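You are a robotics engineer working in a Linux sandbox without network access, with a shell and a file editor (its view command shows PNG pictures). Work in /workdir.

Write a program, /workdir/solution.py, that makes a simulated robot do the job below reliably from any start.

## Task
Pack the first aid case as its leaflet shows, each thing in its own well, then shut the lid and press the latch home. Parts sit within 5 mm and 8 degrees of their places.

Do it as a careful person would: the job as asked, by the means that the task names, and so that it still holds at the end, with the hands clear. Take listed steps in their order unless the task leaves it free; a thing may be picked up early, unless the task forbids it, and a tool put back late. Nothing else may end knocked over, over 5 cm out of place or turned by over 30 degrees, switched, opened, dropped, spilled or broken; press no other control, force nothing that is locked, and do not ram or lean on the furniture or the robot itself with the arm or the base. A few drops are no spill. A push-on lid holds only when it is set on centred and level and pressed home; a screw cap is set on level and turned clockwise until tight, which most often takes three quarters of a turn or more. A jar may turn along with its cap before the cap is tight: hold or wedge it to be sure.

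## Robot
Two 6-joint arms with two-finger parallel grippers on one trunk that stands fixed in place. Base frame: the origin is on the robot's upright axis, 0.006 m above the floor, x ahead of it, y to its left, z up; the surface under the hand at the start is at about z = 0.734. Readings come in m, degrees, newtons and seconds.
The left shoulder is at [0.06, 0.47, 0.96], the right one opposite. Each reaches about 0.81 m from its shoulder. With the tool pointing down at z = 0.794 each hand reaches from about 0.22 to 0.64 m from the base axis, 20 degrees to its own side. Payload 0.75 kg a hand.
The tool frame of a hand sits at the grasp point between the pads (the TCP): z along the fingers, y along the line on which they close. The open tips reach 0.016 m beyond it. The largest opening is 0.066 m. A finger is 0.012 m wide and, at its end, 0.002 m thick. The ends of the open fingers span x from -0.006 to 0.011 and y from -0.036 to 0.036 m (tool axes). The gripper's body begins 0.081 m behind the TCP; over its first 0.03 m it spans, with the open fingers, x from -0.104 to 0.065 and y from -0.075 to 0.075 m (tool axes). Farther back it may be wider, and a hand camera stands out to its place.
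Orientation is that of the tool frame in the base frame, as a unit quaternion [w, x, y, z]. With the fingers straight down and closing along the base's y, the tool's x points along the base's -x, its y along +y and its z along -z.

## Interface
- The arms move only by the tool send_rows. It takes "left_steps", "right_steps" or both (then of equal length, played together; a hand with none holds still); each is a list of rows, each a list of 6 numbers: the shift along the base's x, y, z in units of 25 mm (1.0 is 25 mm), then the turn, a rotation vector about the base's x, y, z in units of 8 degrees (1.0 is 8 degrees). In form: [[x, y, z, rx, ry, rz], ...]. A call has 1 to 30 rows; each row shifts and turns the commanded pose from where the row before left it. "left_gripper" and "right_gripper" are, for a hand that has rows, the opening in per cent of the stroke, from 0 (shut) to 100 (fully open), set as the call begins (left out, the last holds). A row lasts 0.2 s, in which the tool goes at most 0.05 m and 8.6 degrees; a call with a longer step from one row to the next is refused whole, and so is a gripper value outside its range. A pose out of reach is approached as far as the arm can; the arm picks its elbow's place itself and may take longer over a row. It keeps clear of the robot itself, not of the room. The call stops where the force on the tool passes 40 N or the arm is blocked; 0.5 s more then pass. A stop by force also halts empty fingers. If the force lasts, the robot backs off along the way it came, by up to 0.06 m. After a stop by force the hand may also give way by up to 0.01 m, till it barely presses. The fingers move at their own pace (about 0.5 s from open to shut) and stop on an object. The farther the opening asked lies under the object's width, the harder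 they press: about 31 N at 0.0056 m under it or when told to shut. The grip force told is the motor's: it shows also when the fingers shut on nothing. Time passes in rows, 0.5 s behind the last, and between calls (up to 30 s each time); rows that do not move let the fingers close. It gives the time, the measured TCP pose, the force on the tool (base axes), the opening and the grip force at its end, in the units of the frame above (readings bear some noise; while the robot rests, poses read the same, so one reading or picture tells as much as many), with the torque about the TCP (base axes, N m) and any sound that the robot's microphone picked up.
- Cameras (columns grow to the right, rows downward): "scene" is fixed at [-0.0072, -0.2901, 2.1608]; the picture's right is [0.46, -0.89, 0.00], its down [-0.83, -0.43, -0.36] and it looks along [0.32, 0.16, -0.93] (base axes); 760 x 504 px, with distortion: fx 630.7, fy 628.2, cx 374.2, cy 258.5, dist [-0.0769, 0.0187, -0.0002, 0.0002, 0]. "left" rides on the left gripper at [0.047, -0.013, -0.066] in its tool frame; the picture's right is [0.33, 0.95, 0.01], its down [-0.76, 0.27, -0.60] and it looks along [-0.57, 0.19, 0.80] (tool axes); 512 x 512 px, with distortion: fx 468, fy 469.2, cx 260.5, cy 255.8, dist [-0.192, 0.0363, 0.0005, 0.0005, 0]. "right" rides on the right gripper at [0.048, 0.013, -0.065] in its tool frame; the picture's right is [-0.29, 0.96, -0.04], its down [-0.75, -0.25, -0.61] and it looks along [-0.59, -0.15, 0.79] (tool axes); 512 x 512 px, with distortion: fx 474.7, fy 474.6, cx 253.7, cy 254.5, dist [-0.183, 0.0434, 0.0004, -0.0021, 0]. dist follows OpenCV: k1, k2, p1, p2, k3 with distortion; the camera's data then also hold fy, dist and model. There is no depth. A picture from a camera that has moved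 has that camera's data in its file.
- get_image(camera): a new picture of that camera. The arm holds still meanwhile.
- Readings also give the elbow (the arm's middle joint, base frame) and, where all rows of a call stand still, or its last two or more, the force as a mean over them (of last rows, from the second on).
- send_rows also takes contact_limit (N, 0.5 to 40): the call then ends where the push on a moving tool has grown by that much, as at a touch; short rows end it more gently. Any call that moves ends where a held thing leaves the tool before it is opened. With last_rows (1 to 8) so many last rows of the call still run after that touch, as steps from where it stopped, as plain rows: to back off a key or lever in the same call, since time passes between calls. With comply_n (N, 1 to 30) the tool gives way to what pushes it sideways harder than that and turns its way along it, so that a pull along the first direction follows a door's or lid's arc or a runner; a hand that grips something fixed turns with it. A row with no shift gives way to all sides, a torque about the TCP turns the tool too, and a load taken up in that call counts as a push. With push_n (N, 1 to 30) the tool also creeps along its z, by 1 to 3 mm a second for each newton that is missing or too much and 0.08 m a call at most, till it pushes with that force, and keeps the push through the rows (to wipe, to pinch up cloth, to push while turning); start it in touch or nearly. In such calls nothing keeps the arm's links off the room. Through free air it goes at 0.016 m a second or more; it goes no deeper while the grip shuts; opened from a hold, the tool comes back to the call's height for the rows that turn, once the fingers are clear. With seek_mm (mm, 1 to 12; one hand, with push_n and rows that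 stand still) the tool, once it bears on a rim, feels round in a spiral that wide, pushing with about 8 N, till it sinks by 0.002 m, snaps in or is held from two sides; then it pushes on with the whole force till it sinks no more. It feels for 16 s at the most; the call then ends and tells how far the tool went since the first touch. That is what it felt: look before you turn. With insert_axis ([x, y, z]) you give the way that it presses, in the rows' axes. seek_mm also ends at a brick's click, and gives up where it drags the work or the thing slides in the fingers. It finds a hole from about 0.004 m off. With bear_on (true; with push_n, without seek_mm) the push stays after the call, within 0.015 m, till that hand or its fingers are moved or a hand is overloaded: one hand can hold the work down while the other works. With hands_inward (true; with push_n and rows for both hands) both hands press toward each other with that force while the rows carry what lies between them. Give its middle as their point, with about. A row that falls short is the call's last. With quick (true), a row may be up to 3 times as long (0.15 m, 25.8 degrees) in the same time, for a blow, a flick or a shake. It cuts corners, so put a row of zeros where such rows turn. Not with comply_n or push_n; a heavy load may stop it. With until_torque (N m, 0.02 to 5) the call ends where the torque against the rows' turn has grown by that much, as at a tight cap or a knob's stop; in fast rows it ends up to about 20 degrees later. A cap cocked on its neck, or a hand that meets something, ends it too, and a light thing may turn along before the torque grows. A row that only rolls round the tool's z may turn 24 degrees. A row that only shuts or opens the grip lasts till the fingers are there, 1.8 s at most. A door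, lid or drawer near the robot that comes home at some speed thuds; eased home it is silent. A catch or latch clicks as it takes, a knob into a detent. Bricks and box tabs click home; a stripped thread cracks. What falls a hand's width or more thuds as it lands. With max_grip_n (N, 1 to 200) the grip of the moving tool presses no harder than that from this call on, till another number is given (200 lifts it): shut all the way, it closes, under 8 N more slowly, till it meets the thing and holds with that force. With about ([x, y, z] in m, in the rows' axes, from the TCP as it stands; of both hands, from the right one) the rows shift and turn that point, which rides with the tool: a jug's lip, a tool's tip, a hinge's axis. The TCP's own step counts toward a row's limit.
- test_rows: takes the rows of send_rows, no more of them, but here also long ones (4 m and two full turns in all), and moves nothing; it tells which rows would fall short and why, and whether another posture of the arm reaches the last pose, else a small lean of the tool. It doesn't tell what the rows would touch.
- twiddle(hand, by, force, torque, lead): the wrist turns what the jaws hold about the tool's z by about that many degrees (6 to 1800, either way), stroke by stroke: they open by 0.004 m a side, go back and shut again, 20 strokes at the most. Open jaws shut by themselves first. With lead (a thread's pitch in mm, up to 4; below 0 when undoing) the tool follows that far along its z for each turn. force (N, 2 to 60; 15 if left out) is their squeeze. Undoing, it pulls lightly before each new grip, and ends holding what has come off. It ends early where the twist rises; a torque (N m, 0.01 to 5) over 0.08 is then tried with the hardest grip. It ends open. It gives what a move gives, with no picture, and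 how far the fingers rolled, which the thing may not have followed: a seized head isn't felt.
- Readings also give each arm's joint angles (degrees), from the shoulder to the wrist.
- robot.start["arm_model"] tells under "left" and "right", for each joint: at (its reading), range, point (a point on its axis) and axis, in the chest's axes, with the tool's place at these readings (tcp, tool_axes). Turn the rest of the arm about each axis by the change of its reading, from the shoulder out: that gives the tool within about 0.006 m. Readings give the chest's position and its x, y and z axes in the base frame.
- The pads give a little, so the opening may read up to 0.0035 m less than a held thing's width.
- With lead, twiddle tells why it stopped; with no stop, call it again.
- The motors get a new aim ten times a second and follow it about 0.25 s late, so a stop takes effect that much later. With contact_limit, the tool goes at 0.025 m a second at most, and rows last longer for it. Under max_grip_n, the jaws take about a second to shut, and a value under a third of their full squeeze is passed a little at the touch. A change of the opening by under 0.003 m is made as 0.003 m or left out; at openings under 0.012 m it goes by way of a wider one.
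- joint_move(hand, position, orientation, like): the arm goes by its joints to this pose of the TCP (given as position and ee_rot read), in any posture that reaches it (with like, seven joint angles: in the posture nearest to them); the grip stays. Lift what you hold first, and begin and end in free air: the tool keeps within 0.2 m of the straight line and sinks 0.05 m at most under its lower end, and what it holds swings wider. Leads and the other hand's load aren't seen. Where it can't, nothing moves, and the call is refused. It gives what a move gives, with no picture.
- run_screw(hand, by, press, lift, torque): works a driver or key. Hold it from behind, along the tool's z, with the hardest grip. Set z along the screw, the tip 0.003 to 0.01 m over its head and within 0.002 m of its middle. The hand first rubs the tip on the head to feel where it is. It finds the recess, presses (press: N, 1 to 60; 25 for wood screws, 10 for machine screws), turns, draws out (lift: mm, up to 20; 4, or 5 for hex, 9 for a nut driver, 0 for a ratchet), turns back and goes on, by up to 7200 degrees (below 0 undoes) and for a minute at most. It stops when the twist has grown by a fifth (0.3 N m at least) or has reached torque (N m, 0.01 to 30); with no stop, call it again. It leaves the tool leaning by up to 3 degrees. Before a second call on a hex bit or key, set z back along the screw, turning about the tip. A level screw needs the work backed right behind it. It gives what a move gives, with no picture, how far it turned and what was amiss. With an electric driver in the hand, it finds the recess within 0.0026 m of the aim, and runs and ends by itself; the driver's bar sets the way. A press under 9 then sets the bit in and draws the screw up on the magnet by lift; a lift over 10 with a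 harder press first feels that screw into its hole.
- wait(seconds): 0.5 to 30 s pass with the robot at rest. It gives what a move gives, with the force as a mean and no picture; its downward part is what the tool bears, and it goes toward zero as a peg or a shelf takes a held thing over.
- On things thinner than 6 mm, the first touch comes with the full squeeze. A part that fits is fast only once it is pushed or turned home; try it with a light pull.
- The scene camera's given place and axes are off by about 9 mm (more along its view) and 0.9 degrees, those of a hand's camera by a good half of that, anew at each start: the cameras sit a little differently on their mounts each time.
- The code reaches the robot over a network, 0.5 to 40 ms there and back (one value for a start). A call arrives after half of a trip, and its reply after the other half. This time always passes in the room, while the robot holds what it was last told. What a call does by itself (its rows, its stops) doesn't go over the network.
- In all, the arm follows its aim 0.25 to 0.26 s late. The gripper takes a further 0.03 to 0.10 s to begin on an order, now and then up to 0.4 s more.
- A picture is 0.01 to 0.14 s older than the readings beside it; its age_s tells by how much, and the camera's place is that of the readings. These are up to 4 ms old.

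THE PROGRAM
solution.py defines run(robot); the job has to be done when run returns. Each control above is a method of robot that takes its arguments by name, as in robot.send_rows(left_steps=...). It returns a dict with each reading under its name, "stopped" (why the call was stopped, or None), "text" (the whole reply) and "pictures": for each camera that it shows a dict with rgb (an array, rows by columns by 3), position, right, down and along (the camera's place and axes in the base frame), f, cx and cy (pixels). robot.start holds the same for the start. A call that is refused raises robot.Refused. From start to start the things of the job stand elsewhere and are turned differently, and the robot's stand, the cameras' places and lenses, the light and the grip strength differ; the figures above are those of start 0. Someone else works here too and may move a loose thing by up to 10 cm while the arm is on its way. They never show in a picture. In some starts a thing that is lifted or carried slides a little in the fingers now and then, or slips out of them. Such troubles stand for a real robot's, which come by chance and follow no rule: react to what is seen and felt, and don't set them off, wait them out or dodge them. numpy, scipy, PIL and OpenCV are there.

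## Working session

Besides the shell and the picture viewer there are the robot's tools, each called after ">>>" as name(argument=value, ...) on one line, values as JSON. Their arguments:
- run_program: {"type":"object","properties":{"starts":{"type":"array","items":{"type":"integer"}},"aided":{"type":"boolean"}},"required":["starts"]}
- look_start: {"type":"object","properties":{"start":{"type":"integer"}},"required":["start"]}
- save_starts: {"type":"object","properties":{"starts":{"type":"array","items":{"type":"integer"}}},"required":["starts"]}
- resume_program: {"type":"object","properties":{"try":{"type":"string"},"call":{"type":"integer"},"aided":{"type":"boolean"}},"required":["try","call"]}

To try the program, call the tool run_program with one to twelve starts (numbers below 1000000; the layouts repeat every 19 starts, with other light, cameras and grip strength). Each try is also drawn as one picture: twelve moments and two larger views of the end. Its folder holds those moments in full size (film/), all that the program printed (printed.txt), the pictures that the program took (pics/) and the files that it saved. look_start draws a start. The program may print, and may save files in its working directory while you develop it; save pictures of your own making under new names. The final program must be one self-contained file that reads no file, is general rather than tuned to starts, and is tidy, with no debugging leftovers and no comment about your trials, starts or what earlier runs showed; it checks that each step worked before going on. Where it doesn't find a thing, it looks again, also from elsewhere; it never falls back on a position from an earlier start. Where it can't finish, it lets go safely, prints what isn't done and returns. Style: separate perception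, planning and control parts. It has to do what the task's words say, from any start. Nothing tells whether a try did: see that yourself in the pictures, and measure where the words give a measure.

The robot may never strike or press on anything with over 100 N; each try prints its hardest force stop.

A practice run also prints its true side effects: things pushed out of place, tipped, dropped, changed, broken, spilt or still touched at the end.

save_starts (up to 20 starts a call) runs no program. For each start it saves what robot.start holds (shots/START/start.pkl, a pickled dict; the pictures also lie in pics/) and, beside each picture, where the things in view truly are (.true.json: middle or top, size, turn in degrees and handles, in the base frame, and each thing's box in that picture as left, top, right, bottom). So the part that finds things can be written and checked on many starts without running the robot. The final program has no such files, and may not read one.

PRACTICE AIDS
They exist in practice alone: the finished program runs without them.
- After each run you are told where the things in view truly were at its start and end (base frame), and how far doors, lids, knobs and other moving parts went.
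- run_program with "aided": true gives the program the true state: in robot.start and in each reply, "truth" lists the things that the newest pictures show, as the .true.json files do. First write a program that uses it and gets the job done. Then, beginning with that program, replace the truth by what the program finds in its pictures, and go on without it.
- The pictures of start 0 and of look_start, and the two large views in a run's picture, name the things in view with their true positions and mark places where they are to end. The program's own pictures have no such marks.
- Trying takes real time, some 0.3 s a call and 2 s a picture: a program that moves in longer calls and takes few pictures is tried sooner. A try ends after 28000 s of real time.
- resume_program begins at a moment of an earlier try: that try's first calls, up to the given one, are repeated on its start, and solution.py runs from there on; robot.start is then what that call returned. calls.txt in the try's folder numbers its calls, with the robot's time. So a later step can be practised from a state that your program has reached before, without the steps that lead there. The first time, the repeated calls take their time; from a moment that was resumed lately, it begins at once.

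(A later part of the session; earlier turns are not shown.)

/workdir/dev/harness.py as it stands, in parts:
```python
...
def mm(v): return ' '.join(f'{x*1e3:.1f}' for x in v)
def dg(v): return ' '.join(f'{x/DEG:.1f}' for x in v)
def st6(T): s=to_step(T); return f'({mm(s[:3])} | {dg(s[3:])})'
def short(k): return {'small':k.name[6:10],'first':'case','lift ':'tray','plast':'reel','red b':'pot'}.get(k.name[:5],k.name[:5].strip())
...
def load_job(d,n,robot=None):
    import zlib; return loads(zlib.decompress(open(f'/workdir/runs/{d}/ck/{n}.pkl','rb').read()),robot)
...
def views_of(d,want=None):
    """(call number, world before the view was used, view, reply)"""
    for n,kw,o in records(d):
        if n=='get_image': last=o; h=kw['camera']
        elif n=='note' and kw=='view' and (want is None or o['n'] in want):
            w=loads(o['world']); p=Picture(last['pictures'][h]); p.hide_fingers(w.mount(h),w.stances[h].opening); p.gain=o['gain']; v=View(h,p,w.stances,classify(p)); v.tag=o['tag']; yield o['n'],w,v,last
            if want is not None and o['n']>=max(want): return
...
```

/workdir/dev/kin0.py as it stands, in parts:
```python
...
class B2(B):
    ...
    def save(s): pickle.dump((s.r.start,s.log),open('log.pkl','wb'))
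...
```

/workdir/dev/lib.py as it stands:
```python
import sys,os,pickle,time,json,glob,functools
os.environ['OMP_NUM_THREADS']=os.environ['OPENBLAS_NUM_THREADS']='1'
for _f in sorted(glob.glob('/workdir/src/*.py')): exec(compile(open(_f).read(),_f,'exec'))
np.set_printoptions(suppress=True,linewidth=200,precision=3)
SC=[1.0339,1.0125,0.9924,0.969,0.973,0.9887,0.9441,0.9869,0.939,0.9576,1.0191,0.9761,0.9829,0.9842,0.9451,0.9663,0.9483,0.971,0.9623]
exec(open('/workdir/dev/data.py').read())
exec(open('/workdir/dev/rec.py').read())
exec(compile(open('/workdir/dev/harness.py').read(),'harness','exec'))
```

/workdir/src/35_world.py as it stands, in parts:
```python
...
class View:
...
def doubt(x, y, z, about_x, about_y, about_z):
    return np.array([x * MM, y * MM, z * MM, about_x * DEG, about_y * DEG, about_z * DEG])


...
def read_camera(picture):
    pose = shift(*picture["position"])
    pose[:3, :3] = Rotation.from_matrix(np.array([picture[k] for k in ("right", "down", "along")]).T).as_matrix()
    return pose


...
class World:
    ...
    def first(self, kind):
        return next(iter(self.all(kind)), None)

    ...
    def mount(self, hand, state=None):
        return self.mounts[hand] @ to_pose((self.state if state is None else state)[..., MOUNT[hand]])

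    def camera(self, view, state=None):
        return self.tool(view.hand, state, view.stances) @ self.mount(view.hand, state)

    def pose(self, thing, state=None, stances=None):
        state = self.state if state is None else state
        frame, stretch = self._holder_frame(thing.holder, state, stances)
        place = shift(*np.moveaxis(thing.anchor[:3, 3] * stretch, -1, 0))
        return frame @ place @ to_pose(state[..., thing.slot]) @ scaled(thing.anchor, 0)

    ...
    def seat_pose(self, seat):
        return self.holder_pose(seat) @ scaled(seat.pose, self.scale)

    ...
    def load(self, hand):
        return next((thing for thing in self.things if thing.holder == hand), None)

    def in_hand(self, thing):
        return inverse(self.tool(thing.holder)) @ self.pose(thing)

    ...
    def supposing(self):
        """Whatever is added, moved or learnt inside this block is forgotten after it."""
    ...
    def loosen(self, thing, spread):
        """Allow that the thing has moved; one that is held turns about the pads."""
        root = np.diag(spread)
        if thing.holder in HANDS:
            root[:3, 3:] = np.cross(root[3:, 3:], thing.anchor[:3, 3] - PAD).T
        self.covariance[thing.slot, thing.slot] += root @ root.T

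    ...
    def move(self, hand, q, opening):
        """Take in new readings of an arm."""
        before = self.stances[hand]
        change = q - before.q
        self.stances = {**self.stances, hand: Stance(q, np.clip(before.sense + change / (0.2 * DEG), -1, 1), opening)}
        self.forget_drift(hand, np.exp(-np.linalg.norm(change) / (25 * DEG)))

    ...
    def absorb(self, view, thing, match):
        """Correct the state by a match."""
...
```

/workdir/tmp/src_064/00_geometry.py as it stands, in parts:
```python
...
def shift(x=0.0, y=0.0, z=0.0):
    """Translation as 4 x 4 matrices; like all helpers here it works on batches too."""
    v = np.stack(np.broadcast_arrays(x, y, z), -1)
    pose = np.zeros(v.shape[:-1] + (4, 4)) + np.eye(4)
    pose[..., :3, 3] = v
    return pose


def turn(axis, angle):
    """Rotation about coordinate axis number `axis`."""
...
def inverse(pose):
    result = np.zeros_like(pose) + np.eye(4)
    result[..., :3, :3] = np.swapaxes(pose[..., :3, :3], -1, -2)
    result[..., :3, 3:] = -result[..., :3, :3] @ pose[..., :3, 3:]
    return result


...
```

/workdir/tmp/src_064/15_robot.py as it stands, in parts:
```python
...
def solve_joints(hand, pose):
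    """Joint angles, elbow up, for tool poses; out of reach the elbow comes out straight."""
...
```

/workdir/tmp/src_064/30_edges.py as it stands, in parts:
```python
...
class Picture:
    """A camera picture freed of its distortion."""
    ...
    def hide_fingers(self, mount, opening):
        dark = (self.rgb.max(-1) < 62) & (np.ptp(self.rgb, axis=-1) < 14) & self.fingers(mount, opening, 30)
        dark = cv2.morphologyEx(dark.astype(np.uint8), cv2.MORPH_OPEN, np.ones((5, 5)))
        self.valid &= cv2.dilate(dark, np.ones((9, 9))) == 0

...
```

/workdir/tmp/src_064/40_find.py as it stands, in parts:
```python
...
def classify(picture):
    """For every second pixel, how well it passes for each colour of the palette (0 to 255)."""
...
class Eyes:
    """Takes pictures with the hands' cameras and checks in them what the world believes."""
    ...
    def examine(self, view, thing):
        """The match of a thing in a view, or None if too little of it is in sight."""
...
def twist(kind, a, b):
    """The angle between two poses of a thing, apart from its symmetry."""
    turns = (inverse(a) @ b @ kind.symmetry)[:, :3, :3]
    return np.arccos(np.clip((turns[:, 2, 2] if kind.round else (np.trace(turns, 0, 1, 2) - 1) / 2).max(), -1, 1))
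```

View /workdir/tmp/show.png

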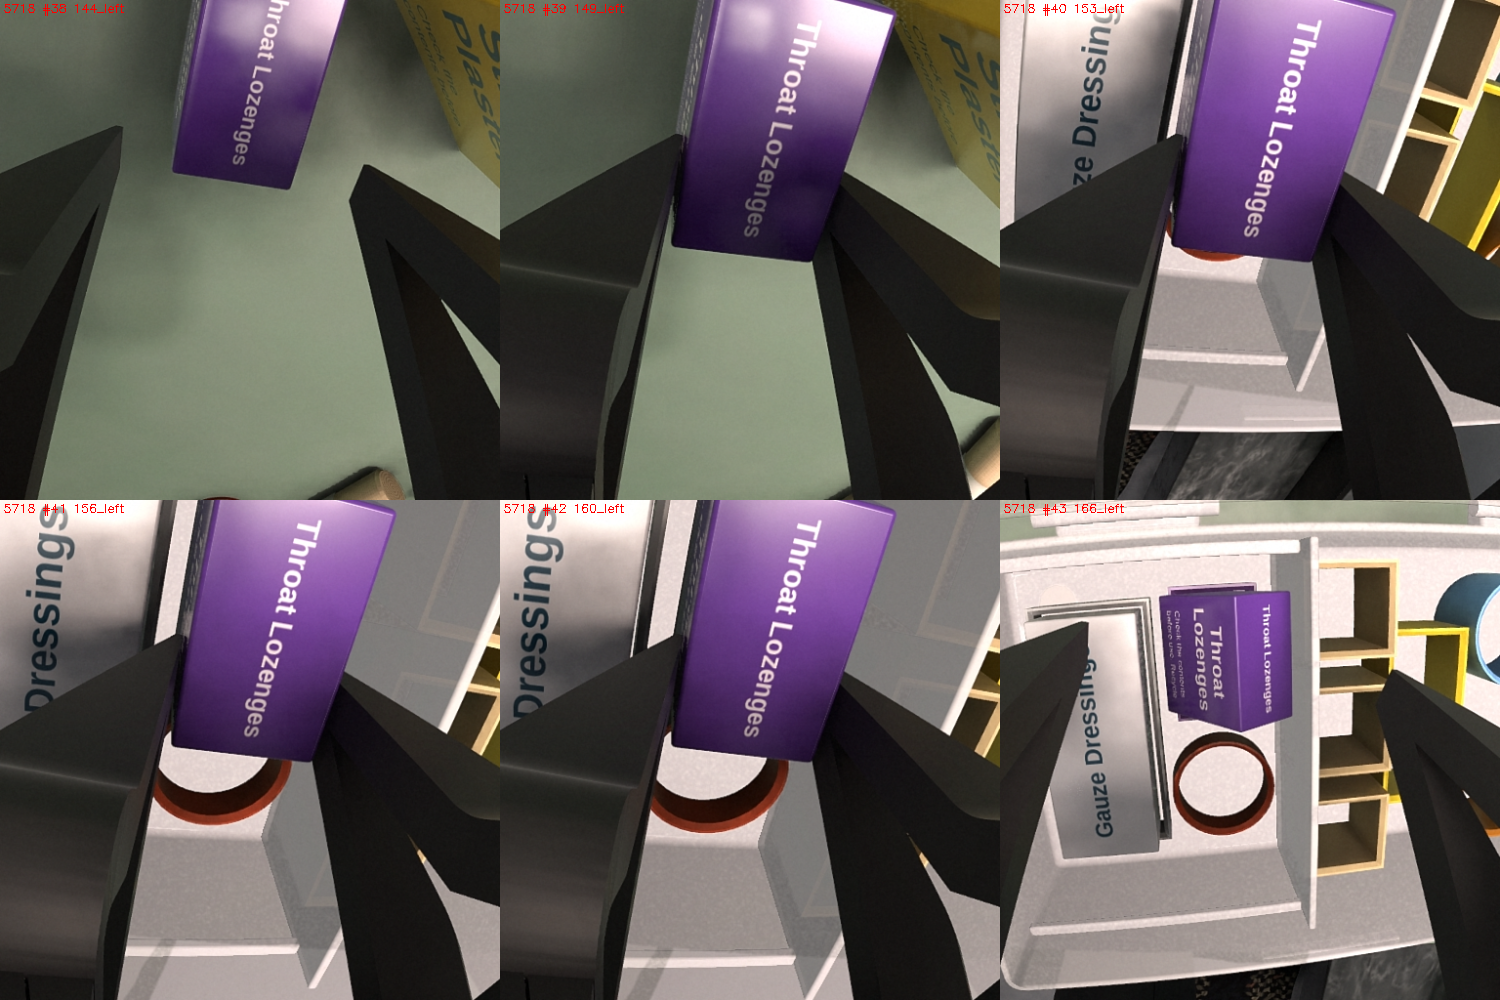

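```bash
cd /workdir && ls -d runs/06[6-9]* runs/07*; for d in runs/06[6-9]* runs/07*; do echo "== $d"; head -c 400 $d/printed.txt; ls $d | tr '\n' ' '; done; cat dev/harness.py; cat dev/miss.py
```

```text
runs/066_start5718
runs/067_start5703
runs/068_start5707
runs/069_start5701
runs/070_start5718
runs/071_start5718
runs/072_start5718
runs/073_start5718
== runs/066_start5718
172:the purple lozenge carton sits askew@[] | 182:the grip on the purple lozenge carton failed@['pick', 'seize'] | 194:the grip on the purple lozenge carton failed@['pick', 'seize'] | 212:the grip on the purple lozenge carton failed@['pick', 'seize'] | 223:the grip on the purple lozenge carton failed@['pick', 'seize'] | purpl 2.7,0.9,6.0/33.0! | purpl 2.7,0.9,6.0/32.0! | purpl 3.7,0.7,6.0/31.0! | calls.txt ck film film.png log.txt pics printed.txt rec.pkl solution.py == runs/067_start5703
StopIteration() 262 89
calls.txt ck film film.png log.txt pics printed.txt rec.pkl solution.py == runs/068_start5707
StopIteration() 261 105
calls.txt ck film film.png log.txt pics printed.txt rec.pkl solution.py == runs/069_start5701
186:the yellow plaster carton is not where it should b@['seize', 'straddle'] | StopIteration() | yello -276.0,88.3,-6.5/3.0! 244 60
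calls.txt ck film film.png log.txt pics printed.txt rec.pkl solution.py == runs/070_start5718
ValueError('attempt to get argmax of an empty sequence') 163 2
calls.txt ck film film.png log.txt printed.txt rec.pkl solution.py == runs/071_start5718
172:the purple lozenge carton sits askew@[] | 188:the purple lozenge carton is not where it should b@['measure_load', 'inspect_load'] | 243:the purple lozenge carton is not where it should b@['place', 'inspect_load'] | 309:something is in the hand's way@['place', 'settle'] | 347:something is in the hand's way@['place', 'settle'] | purpl 2.3,0.2,37.0/38.6! | purpl 0.8,-1.4,6.0/41.0! | pot 65.5,-10.calls.txt ck film film.png log.txt pics printed.txt rec.pkl solution.py == runs/072_start5718
[0.4306, -0.01, 0.8012] [0.019, 0.983, 0.146, 0.111] 0.0276 [-6.7, 9.3, 2.7]
{'name': 'first aid case', 'centre': [0.433, -0.048, 0.778], 'yaw': -76.0, 'tilt': 0, 'foot_top_z': [0.732, 0.824]}
{'name': 'purple lozenge carton', 'centre': [0.451, 0.001, 0.78], 'yaw': 105.0, 'tilt': 5, 'foot_top_z': [0.754, 0.806]}
calls.txt film film.png pics printed.txt solution.py == runs/073_start5718
[0.4306, -0.0097, 0.7999] [0.018, 0.983, 0.145, 0.111] 0.0408 [-12.4, 18.3, 2.1]
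{'name': 'first aid case', 'centre': [0.433, -0.048, 0.778], 'yaw': -76.0, 'tilt': 0, 'foot_top_z': [0.732, 0.824]}
{'name': 'purple lozenge carton', 'centre': [0.452, -0.001, 0.775], 'yaw': 104.0, 'tilt': 8, 'foot_top_z': [0.749, 0.8]}
calls.txt film film.png pics printed.txt solution.py import io,traceback
from collections import Counter
class Pk(pickle.Pickler):
    def persistent_id(s,o):
        if isinstance(o,Kind): return ('k',o.name)
        if isinstance(o,Seat): return ('s',SEATS.index(o))
        if isinstance(o,type) and globals().get(o.__name__) is o: return ('c',o.__name__)
        if isinstance(o,Recorder): return ('r',0)
        if isinstance(o,type) and o.__name__=='Refused': return ('c','Setback')
class Up(pickle.Unpickler):
    def persistent_load(s,p): return {'k':{**KINDS,'latch':LATCH},'s':SEATS,'c':globals(),'r':[getattr(s,'robot',None)]}[p[0]][p[1]]
def dumps(o): f=io.BytesIO(); Pk(f).dump(o); return f.getvalue()
def loads(b,robot=None): u=Up(io.BytesIO(b)); u.robot=robot; return u.load()
def snap(w):
    L=w.lenses; w.lenses=None; b=dumps(w); w.lenses=L; return b
class G: flags=[]; moves=999; log=None; r=None; job=None; pic=0
def log(*a):
    if G.log: print(f'[{G.r.n}]',*a,file=G.log,flush=True)
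def mm(v): return ' '.join(f'{x*1e3:.1f}' for x in v)
def dg(v): return ' '.join(f'{x/DEG:.1f}' for x in v)
def st6(T): s=to_step(T); return f'({mm(s[:3])} | {dg(s[3:])})'
def short(k): return {'small':k.name[6:10],'first':'case','lift ':'tray','plast':'reel','red b':'pot'}.get(k.name[:5],k.name[:5].strip())
def hook(cls,name):
    def deco(f):
        old=getattr(cls,name); setattr(cls,name,lambda s,*a,**k:f(old,s,*a,**k))
    return deco
def install():
    @hook(Eyes,'take')
    def _(old,s,hand):
        v=old(s,hand); G.r.note('view',dict(n=G.r.n,world=snap(s.world),gain=v.picture.gain.copy(),tag=sys._getframe(2).f_code.co_name)); log('PIC',hand[0],*[f.name for f in traceback.extract_stack()[:-2] if ('70_' in f.filename or '80_' in f.filename) and f.name!='look_at'][-2:]); return v
    @hook(Eyes,'examine')
    def _(old,s,v,t,*a):
        m=old(s,v,t,*a)
        if m and sys._getframe(2).f_code.co_name not in('_try','suppose','mark') and sys._getframe(3).f_code.co_name!='suppose' and (t.holder or t.kind is CASE or m.score<.3 or m.surprise>4 or t is getattr(G,'thing',0)): log(f'   {short(t.kind)} sc {m.score:.2f} col {m.colour:.2f} sh {m.share:.2f} n {m.count} sur {m.surprise:.1f}')
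        return m
    @hook(Eyes,'suppose')
    def _(old,s,V,t,p,sp):
        r=old(s,V,t,p,sp); sys._getframe(2).f_code.co_name=='best_fit' or log(f'   suppose {len(V)} {r[0]:.2f}',mm((r[1]-p)[:3,3]),dg([twist(t.kind,r[1],p)])); return r
    @hook(Eyes,'best_fit')
    def _(old,s,V,t,p,sp):
        r=old(s,V,t,p,sp); log(f'   best_fit {len(V)} {r[0]:.2f}',mm((r[1]-p)[:3,3]),dg([twist(t.kind,r[1],p)])); return r
    @hook(Arm,'follow')
    def _(old,s,legs,*a,**k):
        q0=s.world.stances[s.hand].q; T0=s.world.tool(s.hand)
        try: old(s,legs,*a,**k)
        finally:
            T=tool_pose(s.hand,legs[-1][-1]); W=s.world.tool(s.hand); who=sys._getframe(3).f_code.co_name
            if sys._getframe(2).f_code.co_name=='bear': who='bear'+'CLICK'*s.heard('click')
            if who not in('look_at','park'): log(' move',s.hand[0],who,'by',mm(T[:3,3]-T0[:3,3]),'miss',mm(W[:3,3]-T[:3,3]),'|',dg(to_step(W@inverse(T))[3:]),'F',np.round(s.reply[s.hand+'_force']),'w',s.reply[s.hand+'_width'],s.reply['stopped'] or '',s.reply.get('sound') or '')
            G.r.note('follow',dict(h=s.hand,who=who,q0=q0,goal=legs[-1][-1],got=s.world.joints(s.hand),lead=s.lead))
    @hook(Arm,'grip')
    def _(old,s,o,*a,**k):
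        r=old(s,o,*a,**k); log(f' grip {s.hand[0]} {o*1e3:.1f} -> {r*1e3:.1f}',s.reply[s.hand+'_gripper_force'],s.reply.get('sound') or ''); return r
    @hook(Packer,'inspect_load')
    def _(old,s,h,*a):
        t=s.world.load(h); b=s.world.in_hand(t); r=old(s,h,*a); log(' load shift',st6(shift(*-PAD)@s.world.in_hand(t)@inverse(b)@shift(*PAD))); return r
    @hook(Packer,'witness')
    def _(old,s,h,seat,*a):
        w=s.world; t=w.load(h); f=lambda:inverse(w.holder_pose(seat))@w.pose(t); b=f(); r=old(s,h,seat,*a); log(' witness shift',mm(f()[:3,3]-b[:3,3]),'|',dg(to_step(f()@inverse(b))[3:])); return r
    @hook(Packer,'let_go')
    def _(old,s,m,seat):
        w=s.world
        if seat: H=inverse(w.holder_pose(seat)); log(' release at',mm((H@w.pose(m.thing)-H@w.seat_pose(seat))[:3,3]),dg([twist(m.thing.kind,w.pose(m.thing),w.seat_pose(seat))]),'tilt',dg([np.arccos(-w.tool(m.hand)[2,2])]))
        return old(s,m,seat)
    def carry(old,s,m0,*a):
        import copy; m=copy.copy(m0); m.thing=a[0] if a else m.thing
        G.moves-=1
        if G.moves<0: raise StopIteration
        w=s.world; checkpoint(); G.thing=m.thing; txt=f'{short(m.thing.kind)} {m.hand[0]} {"seat" if isinstance(m.goal,Seat) else "spot"} c{m.cost:.0f}'; log('MOVE',txt,'grip',st6(m.grip),'cpu',round(time.process_time())); n=G.r.n
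        try: old(s,m0,*a)
        finally:
            if isinstance(m.goal,Seat) and m.thing in w.things: H=inverse(w.holder_pose(m.goal)); txt+=' ['+mm((H@w.pose(m.thing)-H@w.seat_pose(m.goal))[:3,3])+' / '+dg([twist(m.thing.kind,w.pose(m.thing),w.seat_pose(m.goal))])+']'
            if isinstance(m.goal,Seat) and G.r.truth: t=true_offsets(G.r.truth,[m.goal],start_no())[0]; txt+=' TRUE '+t; G.flags+=[t]*('!' in t)
            log('DONE',txt,repr(sys.exc_info()[1] or ''))
    hook(Packer,'carry_out')(carry); hook(Packer,'centre')(carry)
def checkpoint():
    os.makedirs('ck',exist_ok=True); import zlib; open(f'ck/{G.r.n}.pkl','wb').write(zlib.compress(dumps(G.job),1))
def load_job(d,n,robot=None):
    import zlib; return loads(zlib.decompress(open(f'/workdir/runs/{d}/ck/{n}.pkl','rb').read()),robot)
def begin(robot,resume=None):
    G.r=Recorder(robot); G.log=open('log.txt','w'); install()
    if resume: G.job=load_job(*resume,G.r); G.r.n=resume[1]; refresh(G.job)
    else: G.job=Job(G.r)
    return G.job
Eyes.random=np.random.default_rng(0); World.ghosts=[]; World.squeezed=set()
def views_of(d,want=None):
    """(call number, world before the view was used, view, reply)"""
    for n,kw,o in records(d):
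        if n=='get_image': last=o; h=kw['camera']
        elif n=='note' and kw=='view' and (want is None or o['n'] in want):
            w=loads(o['world']); p=Picture(last['pictures'][h]); p.hide_fingers(w.mount(h),w.stances[h].opening); p.gain=o['gain']; v=View(h,p,w.stances,classify(p)); v.tag=o['tag']; yield o['n'],w,v,last
            if want is not None and o['n']>=max(want): return
def survey_report(w,s):
    """errors of found things against the truth, after removing the best rigid plane motion"""
    T=[(KINDS[t['name']],item_pose(t,s)) for t in truths(s) if t['name'] in KINDS]; P=[]
    for t in w.things:
        c=[p for k,p in T if k is t.kind]
        if c: P.append((t,w.pose(t),min(c,key=lambda p:np.linalg.norm((p-w.pose(t))[:2,3]))))
    if not P: return 'nothing'
    d=np.array([(a-b)[:3,3] for t,a,b in P]); m=np.median(d,0)
    out=f'n {len(w.things)} scale {w.scale-SC[s%19]:+.3f} med {mm(m)} '
    for (t,a,b),e in zip(P,d-m):
        if np.linalg.norm(e)>.005 or twist(t.kind,a,b)>3*DEG: out+=f'{short(t.kind)} {np.linalg.norm(e)*1e3:.0f}/{twist(t.kind,a,b)/DEG:.0f} '
    return out+' missing '+','.join(short(k) for k in w.missing())
def start_no(): return int(os.getcwd().split('start')[-1])
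def refresh(job):
    """give an old checkpoint the parts that the code has gained since"""
    w=job.world; w.ghosts=getattr(w,'ghosts',[])
    if not hasattr(job,'closer'):
        C=ClosingPlanner(w,job.hands.motion); job.survey.finder=Finder(w,job.survey.eyes); job.case_planner=CasePlanner(w,job.planner,C)
        job.closer=Closer(w,job.hands,job.survey.eyes,job.survey.finder,C); job.arranged=any(t.seat for t in w.things); job.closed=False
    if not hasattr(job.packer,'widths'):
        job.packer.widths=dict.fromkeys(HANDS,.03)
        for h,a in job.hands.arms.items():
            q=job.world.stances[h].q; old=tool_pose(h,q-np.array([0,.18,.04,.6,.3,0])*DEG*weight_torques(h,q)+np.array([.16,1.08,.3,.14,.18,.17])*DEG*a.lead); new=a._command(q,a.lead); a.command=a.command@inverse(old)@new; a.learning=1.
    job.arrangements=getattr(job,'arrangements',2*(not getattr(job,'arranged',0)))
    for a in job.hands.arms.values(): a.gripped=getattr(a,'gripped',None); a.arms=job.hands.arms
    job.moves_made=getattr(job,'moves_made',0); job.centred=getattr(job,'centred',False)
def cached_case_moves(job,key):
    f=f'/workdir/tmp/casemoves_{key}.pkl'; w=job.world
    if not os.path.exists(f): ms=job.case_planner.moves(); open(f,'wb').write(dumps([(w.things.index(m.thing),m) for m in ms]))
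    ms=loads(open(f,'rb').read())
    for i,m in ms: m.thing=w.things[i]
    return [m for i,m in ms]

def dev_run(robot,resume=None,patience=8,moves=999):
    if isinstance(resume,list): resume=[r for r in resume if r[0].endswith('start%d'%start_no())][0]
    job=begin(robot,resume); out=[]; G.moves=moves
    try:
        while patience>0:
            try: job.work(); out.append('DONE'); break
            except Setback as e:
                patience-=e.gravity; where=[f.name for f in traceback.extract_tb(e.__traceback__) if 'src' in f.filename][2:]
                log('SETBACK',e,where); checkpoint(); out.append(f'{G.r.n}:{str(e)[:50]}@{where[-2:]}')
    except Exception as e: out.append(repr(e)[:100]); log(traceback.format_exc())
    checkpoint(); log('END'); print(' | '.join(out+G.flags),G.r.n,round(time.process_time()))

def true_offsets(truth,seats,s):
    """true offset of the things from their seats, in the holder's axes"""
    out=[]; sc=SC[s%19]
    for seat in seats:
        hs=[t for t in truth if t['name']==seat.holder.name]; ts=[t for t in truth if t['name']==seat.kind.name]
        if not hs or not ts: out.append(short(seat.kind)+'?'); continue
        h=hs[0]; H=shift(h['centre'][0],h['centre'][1],h['foot_top_z'][0])@turn(2,h['yaw']*DEG)
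        if seat.holder is CASE: H=H@shift(0,-3*MM*sc,2.5*MM*sc)
        mid=(scaled(seat.pose,sc)@np.r_[seat.kind.shape.middle*sc,1])[:3]
        t=min(ts,key=lambda t:np.linalg.norm(carry(inverse(H),np.array([t['centre']]))[0]-mid)); e=carry(inverse(H),np.array([t['centre']]))[0]-mid
        if 'corners' in t:
            c=np.array(t['corners']); a=unit(max([c[1]-c[0]+c[2]-c[3],c[2]-c[1]+c[3]-c[0]],key=np.linalg.norm)); ang=np.arccos(min(1,abs(a@(H@seat.pose)[:3,2])))/DEG*(seat.kind is SHORT_BANDAGE)
        else:
            ang=t.get('tilt',0); ang=min(ang,180-ang)
            if not seat.kind.round: ang=np.hypot(ang,(t['yaw']-h['yaw']+90)%180-90)
        out.append(f'{short(seat.kind)} {e[0]*1e3:.1f},{e[1]*1e3:.1f},{e[2]*1e3:.1f}/{ang:.1f}'+'!'*bool(np.linalg.norm(e)>4.5*MM or ang>6.5))
    return out
exec(open('/workdir/dev/lib.py').read())
# start: (dir, call, offset in mm)
PLAN={5718:('065_start5718',161,None),5703:('065_start5703',125,(-4.5,0)),5707:('065_start5707',122,(4.5,0)),5701:('065_start5701',130,(0,4.5)),3809:('061_start3809',161,(-4.5,0))}
PLAN.update(globals().get('EXTRA',{}))
def run(robot):
    d,n,off=PLAN[start_no()]; G.miss=off
    @hook(PackingPlanner,'placing')
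    def _(old,s,t,w,goal):
        p=old(s,t,w,goal)
        if G.miss and p is not None and isinstance(goal,Seat): p=shift(*s.world.holder_pose(goal)[:3,:2]@G.miss*MM)@p
        return p
    @hook(Packer,'let_go')
    def _(old,s,m,seat):
        if seat: G.miss=None
        return old(s,m,seat)
    if off is None:
        G.first=True
        @hook(Job,'work')
        def _(old,s):
            if G.first:
                G.first=False; w=s.world
                for h in HANDS: w.move(h,read_joints(robot.start,h),robot.start[h+'_width']); s.hands.arms[h].restart(np.zeros(6),0.3)
                for h in HANDS: s.hands.rise(h)
                s.survey.find_case_again(w.first(CASE)); w.unknown=0
                t=w.first(PURPLE_CARTON); G.thing=t; s.packer.verify_seat('left',t,t.seat)
            return old(s)
    dev_run(robot,(d,n),globals().get('PAT',5),globals().get('MOVES',4))
```

```bash
cd /workdir && cat dev/lib.py | head -60; ls shots | tr '\n' ' '; cat runs/064_start5718/pics/160_left.json
```

```text
import sys,os,pickle,time,json,glob,functools
os.environ['OMP_NUM_THREADS']=os.environ['OPENBLAS_NUM_THREADS']='1'
for _f in sorted(glob.glob('/workdir/src/*.py')): exec(compile(open(_f).read(),_f,'exec'))
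np.set_printoptions(suppress=True,linewidth=200,precision=3)
SC=[1.0339,1.0125,0.9924,0.969,0.973,0.9887,0.9441,0.9869,0.939,0.9576,1.0191,0.9761,0.9829,0.9842,0.9451,0.9663,0.9483,0.971,0.9623]
exec(open('/workdir/dev/data.py').read())
exec(open('/workdir/dev/rec.py').read())
exec(compile(open('/workdir/dev/harness.py').read(),'harness','exec'))
0 1 10 11 12 13 14 15 16 17 18 19 2 3 4 5 6 7 8 9 {"position": [0.4595, 0.0227, 0.8731], "right": [0.4562, -0.8701, 0.1866], "down": [-0.818, -0.3276, 0.4728], "along": [-0.3503, -0.3683, -0.8612], "f": 512.0, "cx": 240.6, "cy": 251.3, "fy": 512.3, "dist": [-0.2, 0.0663, 0.0014, 0.0001, 0], "model": "radial", "age_s": 0.026}
```

```bash
cd /workdir && ls runs/065_start5718/ck | sort -n | tr '\n' ' ' && cat > tmp/t_free.py <<'E'
exec(open('/workdir/dev/lib.py').read())
job=load_job('065_start5718',161); w=job.world; eyes=job.packer.eyes
def view_of(n,hand='left'):
    d=json.load(open(f'runs/064_start5718/pics/{n}_{hand}.json')); d['rgb']=cv2.imread(f'runs/064_start5718/pics/{n}_{hand}.png')[...,::-1].copy()
    tool=read_camera(d)@inverse(w.mounts[hand]); w.move(hand,solve_joints(hand,tool),0.0276)
    p=Picture(d); p.hide_fingers(w.mount(hand),0.0276); p.gain=eyes.gains[hand]; return View(hand,p,w.stances,classify(p))
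case=w.first(CASE); t=w.first(PURPLE_CARTON); seat=[s for s in SEATS if s.kind is PURPLE_CARTON][0]
print([ (short(x.kind),bool(x.seat)) for x in w.things]); print(w.pose(case)[:3,3], dg([np.arctan2(*w.pose(case)[1::-1,0])]))
sc=SC[5718%19]
H=shift(0.433,-0.048,w.pose(case)[2,3])@turn(2,-76*DEG)@shift(0,-3*MM*sc,0)
w.put(case,H,doubt(8,8,.3,.1,.1,2))
for n in (153,156,160):
    v=view_of(n)
    if n==153:
        v2=view_of(160); P=shift(z=0.019)@w.seat_pose(seat); ih=inverse(w.tool('left'))@P; print('inhand guess',st6(ih)); v=view_of(n)
        w.put(t,w.tool('left')@ih,doubt(5,5,5,5,5,5),'left'); t.seat=None
    for th in (t,case,t):
        m=eyes.examine(v,th); print(n,short(th.kind),m and f'sc {m.score:.2f} n {m.count} sur {m.surprise:.1f} col {m.colour:.2f} sh {m.share:.2f}')
        if m and (th is case or n==153): w.absorb(v,th,m)
    Hi=inverse(w.pose(case)); foot=np.r_[inverse(w.pose(t))[:3,2]*-seat.kind.rests[seat.rest][2,3],1]
    print('  foot',mm((Hi@w.pose(t)@foot)[:3]-(Hi@w.seat_pose(seat))[:3,3]),'mid',mm((Hi@w.pose(t))[:3,3]-(Hi@w.seat_pose(seat))[:3,3]),'tw',dg([twist(t.kind,w.pose(t),w.seat_pose(seat))]),'inhand',st6(w.in_hand(t)), w.in_hand(t)[:3,:3].round(2).tolist())
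print(w.pose(case)[:3,3], dg([np.arctan2(*w.pose(case)[1::-1,0])]))
E
python3 tmp/t_free.py
```

```text
71.pkl 87.pkl 102.pkl 135.pkl 161.pkl 188.pkl 214.pkl 247.pkl 294.pkl 338.pkl 389.pkl 420.pkl 456.pkl 491.pkl 532.pkl 564.pkl 589.pkl 658.pkl [('case', False), ('tray', False), ('yello', False), ('anti', False), ('purpl', True), ('pot', False), ('sali', False), ('long', False), ('long', False), ('reel', False), ('short', False), ('long', False), ('reel', False), ('white', True)]
[ 0.426 -0.053  0.737] -75.6
inhand guess (13.7 7.8 21.1 | 122.6 126.3 13.6)
153 purpl sc 0.65 n 78 sur 1.9 col 0.97 sh 0.87
153 case sc 0.78 n 311 sur 0.5 col 0.98 sh 0.17
153 purpl sc 0.66 n 78 sur 0.3 col 0.97 sh 0.87
  foot -17.2 -4.0 35.2 mid -17.2 -4.0 59.9 tw 3.4 inhand (15.0 -0.0 23.6 | 122.2 124.1 9.8) [[-0.02, 0.99, 0.15], [1.0, 0.01, 0.01], [0.01, 0.15, -0.99]]
156 purpl sc 0.66 n 73 sur 0.3 col 0.99 sh 0.87
156 case sc 0.77 n 183 sur 1.9 col 1.00 sh 0.13
156 purpl sc 0.67 n 73 sur 0.4 col 0.99 sh 0.87
  foot -9.3 -0.6 -5.3 mid -9.3 -0.5 19.3 tw 3.3 inhand (15.0 -0.0 23.7 | 122.2 124.1 9.8) [[-0.02, 0.99, 0.15], [1.0, 0.01, 0.01], [0.01, 0.15, -0.99]]
160 purpl sc 0.66 n 62 sur 1.5 col 0.99 sh 0.86
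160 case sc 0.72 n 204 sur 2.0 col 1.00 sh 0.13
160 purpl sc 0.67 n 62 sur 1.6 col 0.99 sh 0.86
  foot -7.1 -0.4 -8.1 mid -7.1 -0.4 16.6 tw 3.2 inhand (15.0 -0.0 23.6 | 122.2 124.1 9.8) [[-0.02, 0.99, 0.15], [1.0, 0.01, 0.01], [0.01, 0.15, -0.99]]
[ 0.432 -0.048  0.737] -75.4
```

```bash
cd /workdir && grep -n get_image runs/064_start5718/calls.txt | awk '{print NR": "$0}' | sed -n 35,46p; sed -n 1,300p src/55_tasks.py
```

```text
35: 110:110 350.7 s get_image
36: 113:113 370.8 s get_image
37: 117:117 375.7 s get_image
38: 122:122 383.6 s get_image
39: 125:125 392.6 s get_image
40: 128:128 397.0 s get_image
41: 132:132 401.9 s get_image
42: 138:138 409.5 s get_image
43: 141:141 425.9 s get_image
44: 143:143 452.9 s get_image
45: 147:147 497.7 s get_image
46: 151:151 503.6 s get_image
PICK_PLAY = 12 * MM  # how much wider than a thing the jaws open around it
CASE_SPAN = 0.13  # from the case's middle to where it bears on the table
WEDGED = 5 * MM  # a wall that keeps the jaws farther apart than this stands aslant between them
SET_DOWN, SKEWED, SLIDE, FAILED, HOPELESS = 4.0, 7.0, 7.0, 6.0, 30.0  # costs, against about 1 for an easy hold


@dataclass
class Move:
    """One pick and place."""
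    thing: Thing
    hand: str
    grip: np.ndarray  # the tool's pose in the thing's frame
    held: np.ndarray  # the same once the jaws have squared the thing up
    width: float
    goal: object  # a seat, or a pose on the table
    cost: float
    nudged: tuple = ()  # neighbours that the fingers may push aside


def risk(cost):
    """One hard move is worse than several fairly easy ones."""
    return cost + cost ** 2 / 12


def tool_choices(kind, grasps, poses):
    """Pose number, grasp number, tool pose and awkwardness of every hold that points downward."""
    frames = poses[:, None] @ kind.symmetry
    rise, cant = (frames[..., 2, :3] @ grasps.poses[:, :3, axis].T for axis in (2, 1))
    index = pose, twin, grasp = np.nonzero((rise < -0.15) & (np.abs(cant) < kind.cant))
    return pose, grasp, frames[pose, twin] @ grasps.poses[grasp], 10 * cant[index] ** 2 + 1 + rise[index]


class Options:
    """All ways for the hands to hold a thing at some poses; clearances are checked on demand."""

    def __init__(self, motion, obstacles, kind, grasps, hands, poses, costs, plays):
        self.motion, self.obstacles, self.kind, self.poses = motion, obstacles, kind, poses
        pose, grasp, tool, cost = tool_choices(kind, grasps, poses)
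        parts = []
        for hand in hands:
            wrist = tool[:, :3, 3] - WRIST * tool[:, :3, 2]
            k = np.flatnonzero(np.linalg.norm(wrist - SHOULDER[hand], axis=1) < 0.605)
            q, raised = solve_joints(hand, tool[k]), solve_joints(hand, shift(z=0.045) @ tool[k])
            glance = np.arccos(-tool[k, 2, :3] @ motion.world.mount(hand)[:3, 2])
            total = (np.maximum(motion.strain(hand, q), motion.strain(hand, raised)) + 0.8 * glance ** 2
                     + cost[k] + costs[pose[k]] + grasps.costs[grasp[k]] / 2)
            good = np.isfinite(total) & (np.abs(raised - q).max(1) < 40 * DEG)
            parts.append((k[good], np.full(good.sum(), HANDS.index(hand)), q[good], total[good]))
        k, self.hand, self.q, self.cost = (np.concatenate(column) for column in zip(*parts))
        self.pose, self.tool, self.width = pose[k], tool[k], grasps.widths[grasp[k]]
        self.hold, self.holds = 2 * grasp[k] + self.hand, 2 * len(grasps.poses)
        self.opening = np.minimum(self.width + plays[self.pose], STROKE)
        self.checked = np.zeros(len(k), bool)

    def check(self, ranking, count=300):
        """Add the cost of clearance to the best-ranked options that lack it."""
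        waiting = np.flatnonzero(~self.checked & np.isfinite(ranking))
        picks = waiting[np.argsort(ranking[waiting])[:count + self.checked.sum() // 4]]
        for hand, width, opening in set(zip(self.hand[picks], self.width[picks], self.opening[picks])):
            part = picks[(self.hand[picks] == hand) & (self.width[picks] == width) & (self.opening[picks] == opening)]
            closing = [] if self.kind is CASE else np.arange(width + 5 * MM, opening, 6 * MM)
            swept = [finger_points(side, gap, [12, -6, -24]) for side in (-1, 1) for gap in closing]
            body = Body(self.motion.world, HANDS[hand], opening, np.reshape(swept, (-1, 3)) if swept else None)
            self.cost[part] += tightness(self.obstacles.clearance(body, self.q[part]))
        self.checked[picks] = True

    def straddle(self, among, pose):
        """Strike off those of these options whose open fingers would come down on the thing at a pose."""
        tips = np.reshape([finger_points(side, STROKE, np.arange(-40, 17, 8)) for side in (-1, 1)], (-1, 3))
        tips, blocks = carry(inverse(pose) @ self.tool[among], tips), self.kind.shape.blocks
        gap = block_distance(tips[:, :, None] - blocks[:, :3], blocks[:, 3:]).min((1, 2), initial=1)
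        self.cost[among] += np.where(gap > 5 * MM, 0, np.inf)

    def usable(self, k):
        """Is there a way out with the thing? If not, the option is struck off."""
        world = self.motion.world
        load = carry(inverse(self.tool[k]) @ self.poses[self.pose[k]], thin_out(self.kind.shape.skin, 150) * world.scale)
        if self.motion.way_out(Body(world, HANDS[self.hand[k]], self.width[k], load), self.obstacles, self.tool[k]) is None:
            self.cost[k] = np.inf
        return np.isfinite(self.cost[k])

    def cheapest(self, among=True):
        for _ in range(60):
            ranking = np.where(among, self.cost, np.inf)
            if not np.isfinite(ranking).any():
                break
            k = ranking.argmin()
            if not self.checked[k]:
                self.check(ranking)
            elif self.usable(k):
                return k
        return None

    def chain(self, starts, goals):
        """First pick, first place and cost of the cheapest moves from one of the starts to a goal."""
        for _ in range(80):
            table = np.full((len(self.poses), self.holds), np.inf)
            np.minimum.at(table, (self.pose, self.hold), self.cost)
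            come, come_holding = self._spread(table, starts)
            go, go_holding = self._spread(table, goals)
            picking = come[self.pose] + self.cost + go_holding[self.hold]
            placing = come_holding[self.hold] + self.cost + go[self.pose]
            ranking = np.minimum(picking, placing)
            if not np.isfinite(ranking).any():
                break
            if not self.checked[ranking < ranking.min() + 1e-6].all():
                self.check(ranking)
                continue
            pick = np.where(starts[self.pose], picking, np.inf).argmin()
            place = np.where((self.hold == self.hold[pick]) & ~starts[self.pose], placing, np.inf).argmin()
            if self.usable(pick) and self.usable(place):
                return pick, place, picking[pick]
        return None

    @staticmethod
    def _spread(table, ends):
        """Least cost between the ends and each pose, and between them and each hold."""
        poses = np.where(ends, 0, np.inf)
        for _ in range(3):
            holds = (poses[:, None] + table).min(0)
            poses = np.minimum(poses, (holds + table).min(1) + SET_DOWN)
        return poses, (poses[:, None] + table).min(0)


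class PackingPlanner:
    """Decides which hand takes which thing how, and where it puts it."""

    def __init__(self, world, motion):
        self.world, self.motion = world, motion

    def options(self, kind, obstacles, poses, costs=0.0, plays=PICK_PLAY):
        grasps = Grasps(scaled(kind.grasps.poses, self.world.scale), kind.grasps.widths * self.world.scale, kind.grasps.costs)
        blank = np.zeros(len(poses))
        return Options(self.motion, obstacles, kind, grasps, HANDS, np.array(poses), costs + blank, plays + blank)

    def releases(self, goal):
        """The poses at which a thing may be let go for a goal, with their costs and plays."""
        if not isinstance(goal, Seat):
            poses = goal.reshape(-1, 4, 4)
            return poses, np.zeros(len(poses)), np.full(len(poses), PICK_PLAY)
        poses, costs = goal.releases()
        return self.world.holder_pose(goal) @ scaled(poses, self.world.scale), costs, np.full(len(costs), goal.kind.release)

    def spots(self, thing, obstacles, rests, margin=0.008):
        """Free poses for a thing on the table, within reach of either hand or of both."""
        world, kind = self.world, thing.kind
        grid = np.mgrid[-0.31:0.2:0.015, -0.55:0.5:0.015, 0:1].reshape(3, -1).T
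        places = carry(shift(z=world.table) @ world.desk, grid)
        low, high = (obstacles.room(places + height * Z) for height in (0.02, 0.11))
        low = np.minimum(low, DESK[0] + grid[:, 0] + 0.01) - np.sort(kind.shape.half)[1]
        free = np.where(low > margin, np.minimum(low, 0.06) / 0.06 + np.minimum(high, 0.12) / 0.24, -np.inf)
        spans = [np.linalg.norm((places - SHOULDER[hand])[:, :2], axis=1) for hand in HANDS]
        left, right = (np.maximum(np.abs(span - 0.42) - 0.12, 0) ** 2 / 0.12 ** 2 for span in spans)
        chosen = []
        for stretch, count in ((left + right, 5), (left + 0.04 * right, 2), (right + 0.04 * left, 2)):
            for _ in range(count):
                chosen.append(places[np.argmax(free - stretch)])
                free[np.linalg.norm(places - chosen[-1], axis=1) < 0.05] = -np.inf
        poses = []
        for rest in rests:
            turned = turn(2, np.arange(0, 361, 30) * DEG) @ scaled(rest, world.scale)
            period = next(k for k in range(1, len(turned)) if twist(kind, rest, turned[k]) < DEG)
            poses += [shift(*place) @ pose for place in chosen for pose in turned[:period]]
        points = carry(np.array(poses), np.vstack([kind.shape.corners, kind.shape.skin[:32]]) * world.scale)
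        on_desk = np.all(np.abs(carry(inverse(world.desk), points)[..., :2]) < DESK - 0.01, (1, 2))
        return np.array(poses)[on_desk & (obstacles.room(points).min(1) > margin)]

    def skews(self, thing):
        """Poses into which the closing jaws would turn a thing that they can't meet squarely."""
        kind, here = thing.kind, self.world.pose(thing)
        upright, top = abs(here[2, 2]) > 0.7, shift(z=kind.shape.half[2] - 0.01)
        if kind is TRAY or (kind.round and upright):
            return []
        return [shift(*here[:3, 3]) @ turn(2, spin * DEG) @ scaled(here, 0) @ top @ turn(1, lean * DEG) @ inverse(top)
                for spin in (0, -25, 25) for lean in (0, -22, 22)[:1 + 2 * upright]][1:]

    def _move(self, thing, skews, stops, goals, seat=None, nudged=()):
        """The first move of the best chain, by way of any stops, to one of the goals."""
        poses, costs, plays = goals
        here = self.world.pose(thing)
        role = np.repeat(range(4), (1, len(skews), len(stops), len(poses)))
        options = self.options(thing.kind, Obstacles.around(self.world, [thing, *nudged]), [here, *skews, *stops, *poses],
                               np.r_[np.where(role == 1, SKEWED, 0)[role < 3], costs],
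                               np.r_[np.where(role == 1, STROKE, PICK_PLAY)[role < 3], plays])
        options.straddle(role[options.pose] == 1, here)
        for tool in thing.tried:
            options.cost += FAILED * (role[options.pose] < 2) * np.exp(-3 * np.sum((options.tool - tool) ** 2, (1, 2)))
        found = options.chain(role < 2, role == 3)
        if found is None:
            return None
        pick, place, cost = found
        start, end = options.pose[[pick, place]]
        return Move(thing, HANDS[options.hand[pick]], *inverse(options.poses[[0, start]]) @ options.tool[pick],
                    options.width[pick], seat if seat and role[end] == 3 else options.poses[end], cost, nudged)

    def towards(self, thing, seat, nudged=()):
        """The next move that brings a thing nearer to its seat, or None."""
        move = self._move(thing, [], [], self.releases(seat), seat, nudged)
        for rests, enough in ((thing.kind.rests[:1], 12), (thing.kind.rests, HOPELESS))[:2 - thing.kind.soft]:
            if move and move.cost < enough:
                break
            stops = self.spots(thing, Obstacles.around(self.world, [thing]), rests)
            move = self._move(thing, self.skews(thing), stops, self.releases(seat), seat, nudged) or move
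        return move

    def aside(self, thing, reserved):
        """A move of a thing to a spot away from the reserved shapes, where it can be taken up again."""
        obstacles = Obstacles.around(self.world, [thing], extra=reserved)
        poses = self.spots(thing, obstacles, thing.kind.rests[:1], 0.031)
        if not len(poses):
            return None
        later, costs = self.options(thing.kind, obstacles, poses), np.full(len(poses), np.inf)
        later.check(later.cost + self.motion.random.uniform(0, 3, len(later.cost)), 3000)
        far = int(self.world.pose(self.world.first(CASE))[1, 3] > 0)
        np.minimum.at(costs, later.pose[later.checked], (later.cost + (later.hand == far))[later.checked])
        return self._move(thing, self.skews(thing), [], (poses, costs, np.full(len(poses), PICK_PLAY)))

    def pairs(self):
        """The empty seats of the leaflet's first unfinished step, each with the things that fit it."""
        world = self.world
        step = next(step for step in STEPS if not all(world.filled(seat) for seat in step))
        return {seat: [thing for thing in world.all(seat.kind) if not thing.seat] for seat in step if not world.filled(seat)}

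    def packing_move(self):
        for seat, things in self.pairs().items():
            moves = [move for thing in things if (move := self.towards(thing, seat))]
            if moves:
                return min(moves, key=lambda move: move.cost)
        return None

    def freeing_move(self):
        """A move that frees a hemmed-in thing from its neighbour, or None."""
        world = self.world
        for seat, things in self.pairs().items():
            for thing in things:
                gaps = {other: np.linalg.norm(world.points(thing)[:, None] - world.points(other), axis=-1).min()
                        for other in world.loose() if other is not thing}
                near = sorted(gaps, key=gaps.get)[:3]
                for count, other in enumerate(near, 1):
                    move = self.towards(thing, seat, near[:count])
                    if move:
                        reserved = [(HAND, world.pose(thing) @ move.grip, 1)]
                        move = self.aside(other, reserved) or (move if gaps[other] < 0.02 else None)
                    if move:
                        return move
        return None

    def centring_move(self, thing):
        """If a thing lies too far from the middle of its well: how to take it by its ends, in its holder's frame."""
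        world, seat, kind = self.world, thing.seat, thing.kind
        here, ideal = world.pose(thing), world.seat_pose(seat)
        places = (ideal, world.within(CASE, TRAY_SEAT.pose @ seat.pose)) if seat.ends else ()  # the tray has play too
        if all(np.linalg.norm((here - place)[:2, 3]) < 4 * MM and twist(kind, here, place) < 6 * DEG for place in places):
            return None
        tilts = np.arange(-55, 56, 5) * DEG
        tips = shift(*np.array(seat.foot[:2]) * MM, (seat.ends + 5 * np.abs(np.sin(tilts))) * MM) @ turn(1, tilts) @ DOWN
        holds, width = scaled(inverse(seat.pose) @ tips, world.scale) @ shift(*-TIP), 2 * kind.shape.half[2] * world.scale
        grasps = Grasps(holds, np.full(len(holds), width), 4 * np.abs(tilts))
        options = Options(self.motion, Obstacles.around(world, [thing, thing.holder]), kind, grasps, HANDS, *self.releases(ideal))
        if (k := options.cheapest()) is None:
            return None
        tools = np.array([shift(*(here - ideal)[:2, 3]) @ options.tool[k], options.tool[k]])
        return Move(thing.holder, HANDS[options.hand[k]], *inverse(world.pose(thing.holder)) @ tools,
                    width, seat, options.cost[k])

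    def placing(self, thing, width, goal):
        """Where to let go of a held thing, given how it sits in the hand; None if it can't be done."""
        grasp = Grasps(inverse(self.world.in_hand(thing))[None], np.array([width]), np.zeros(1))
        options = Options(self.motion, Obstacles.around(self.world), thing.kind, grasp, [thing.holder], *self.releases(goal))
        k = options.cheapest()
        return None if k is None else options.tool[k] @ self.world.in_hand(thing)


class CasePlanner:
    """Decides whether the case should be slid to where its wells and the things are easier to reach."""

    def __init__(self, world, packing, closing):
        self.world, self.packing, self.closing = world, packing, closing
        self.wrists, self.facing = {}, None

    def _wrists(self, seat):
        """Places of the wrist in the case's frame from which a seat can be filled, with their costs."""
        if seat not in self.wrists:
            world, grasps = self.world, seat.kind.grasps
            grasps = Grasps(scaled(grasps.poses, world.scale), grasps.widths * world.scale, grasps.costs)
            poses, costs, _ = self.packing.releases(seat)
            placed = [(CASE.shape, world.within(CASE, np.eye(4)))] + world.covers()
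            placed += [(other.kind.shape, world.seat_pose(other)) for other in SEATS[:SEATS.index(seat)]]
            obstacles = Obstacles([(shape, pose, world.scale) for shape, pose in placed])
            _, grasp, tool, _ = tool_choices(seat.kind, grasps, np.array(seat.kind.rests[:1]))
            picking = np.full(len(grasps.poses), np.inf)
            np.minimum.at(picking, grasp, (np.arccos(np.minimum(-tool[:, 2, 2], 1)) / (45 * DEG)) ** 4)
            pose, grasp, tool, cost = tool_choices(seat.kind, grasps, poses)
            cost = cost + costs[pose] + grasps.costs[grasp] + picking[grasp]
            some = np.argsort(cost + self.packing.motion.random.uniform(0, 25, len(cost)))[:7000]
            tool, cost, widths = tool[some], cost[some], grasps.widths[grasp[some]]
            for width in np.unique(widths):
                body = Body(world, "left", width + seat.kind.release, limbs=False)
                cost[widths == width] += tightness(obstacles.clearance(body, tool[widths == width, None]))
            order = np.argsort(cost)[:np.isfinite(cost).sum()]
```

```bash
cd /workdir && cat > tmp/t_moved.py <<'E'
exec(open('/workdir/dev/lib.py').read())
rng=np.random.default_rng(1); SP=doubt(6,6,1,.3,.3,2)
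for d in sys.argv[1:]:
    rows=[]
    for n,w,v,rep in views_of(d):
        if v.tag!='inspect_load': continue
        eyes=Eyes(None,w); case=w.first(CASE)
        t=w.load(v.hand)
        m0=eyes.examine(v,case)
        if m0 is None: continue
        if np.linalg.norm((w.tool(v.hand)-w.pose(case))[:2,3])>0.13: continue
        t0=time.process_time()
        with w.supposing():
            w.loosen(case,SP); m1=eyes.examine(v,case)
        dt=time.process_time()-t0
        def at(m): return (m.pose@inverse(m0.pose))@np.r_[(inverse(w.camera(v))@w.tool(v.hand))[:3,3],1] if m else np.full(4,np.nan)
        a=rng.uniform(0,6.28); r=rng.uniform(4,9)*MM
        with w.supposing():
            w.state[case.slot][:2]+=r*np.cos(a),r*np.sin(a); m2=eyes.examine(v,case)
            w.loosen(case,SP); m3=eyes.examine(v,case)
        sc=lambda m:m.score if m else 0
        e=lambda m:np.linalg.norm(at(m)-at(m0))*1e3
        rows.append((n,sc(m0),m0.count,m0.share,sc(m1),e(m1),r*1e3,sc(m2),e(m2),m2.surprise if m2 else 0,sc(m3),e(m3),dt))
    R=np.array(rows); np.save(f'tmp/moved_{d}.npy',R)
    fp=(R[:,4]>np.maximum(1.12*R[:,1],.25)); trap=(R[:,8]>2)&(R[:,7]>.28)&(R[:,9]<7); det=(R[:,10]>np.maximum(1.12*R[:,7],.25))&(R[:,11]<2)
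    print(d,len(R),'score pct',np.percentile(R[:,1],[0,10,50]),'false',fp.sum(),R[fp][:,[0,1,2,4,5]].tolist(),'trapped',trap.sum(),'of which cured',(trap&det).sum(),'bad',(R[:,8]>2).sum(),'cured',((R[:,8]>2)&det).sum(),'dt',R[:,-1].mean(),flush=True)
E
(python3 tmp/t_moved.py 065_start5718 065_start5700 065_start5701 065_start5702 > tmp/m1.txt 2>&1 &) ; python3 tmp/t_moved.py 065_start5703 065_start5706 065_start5707; sleep 20; cat tmp/m1.txt
```

```text
065_start5703 26 score pct [0.592 0.628 0.694] false 0 [] trapped 12 of which cured 12 bad 26 cured 26 dt 0.20812867757692277
065_start5706 25 score pct [0.632 0.64  0.673] false 0 [] trapped 9 of which cured 5 bad 22 cured 18 dt 0.1776828495199996
065_start5707 29 score pct [0.596 0.674 0.779] false 1 [[116.0, 0.6761015318955204, 88.0, 0.8464688510910586, 3.1555245683304785]] trapped 16 of which cured 12 bad 27 cured 23 dt 0.1658250442068983
065_start5718 23 score pct [0.668 0.694 0.747] false 0 [] trapped 7 of which cured 7 bad 20 cured 19 dt 0.17704524234782593
065_start5700 27 score pct [0.463 0.541 0.686] false 0 [] trapped 13 of which cured 11 bad 23 cured 21 dt 0.19089091077777665
065_start5701 34 score pct [0.506 0.622 0.712] false 0 [] trapped 12 of which cured 11 bad 29 cured 27 dt 0.1753839051176468
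```

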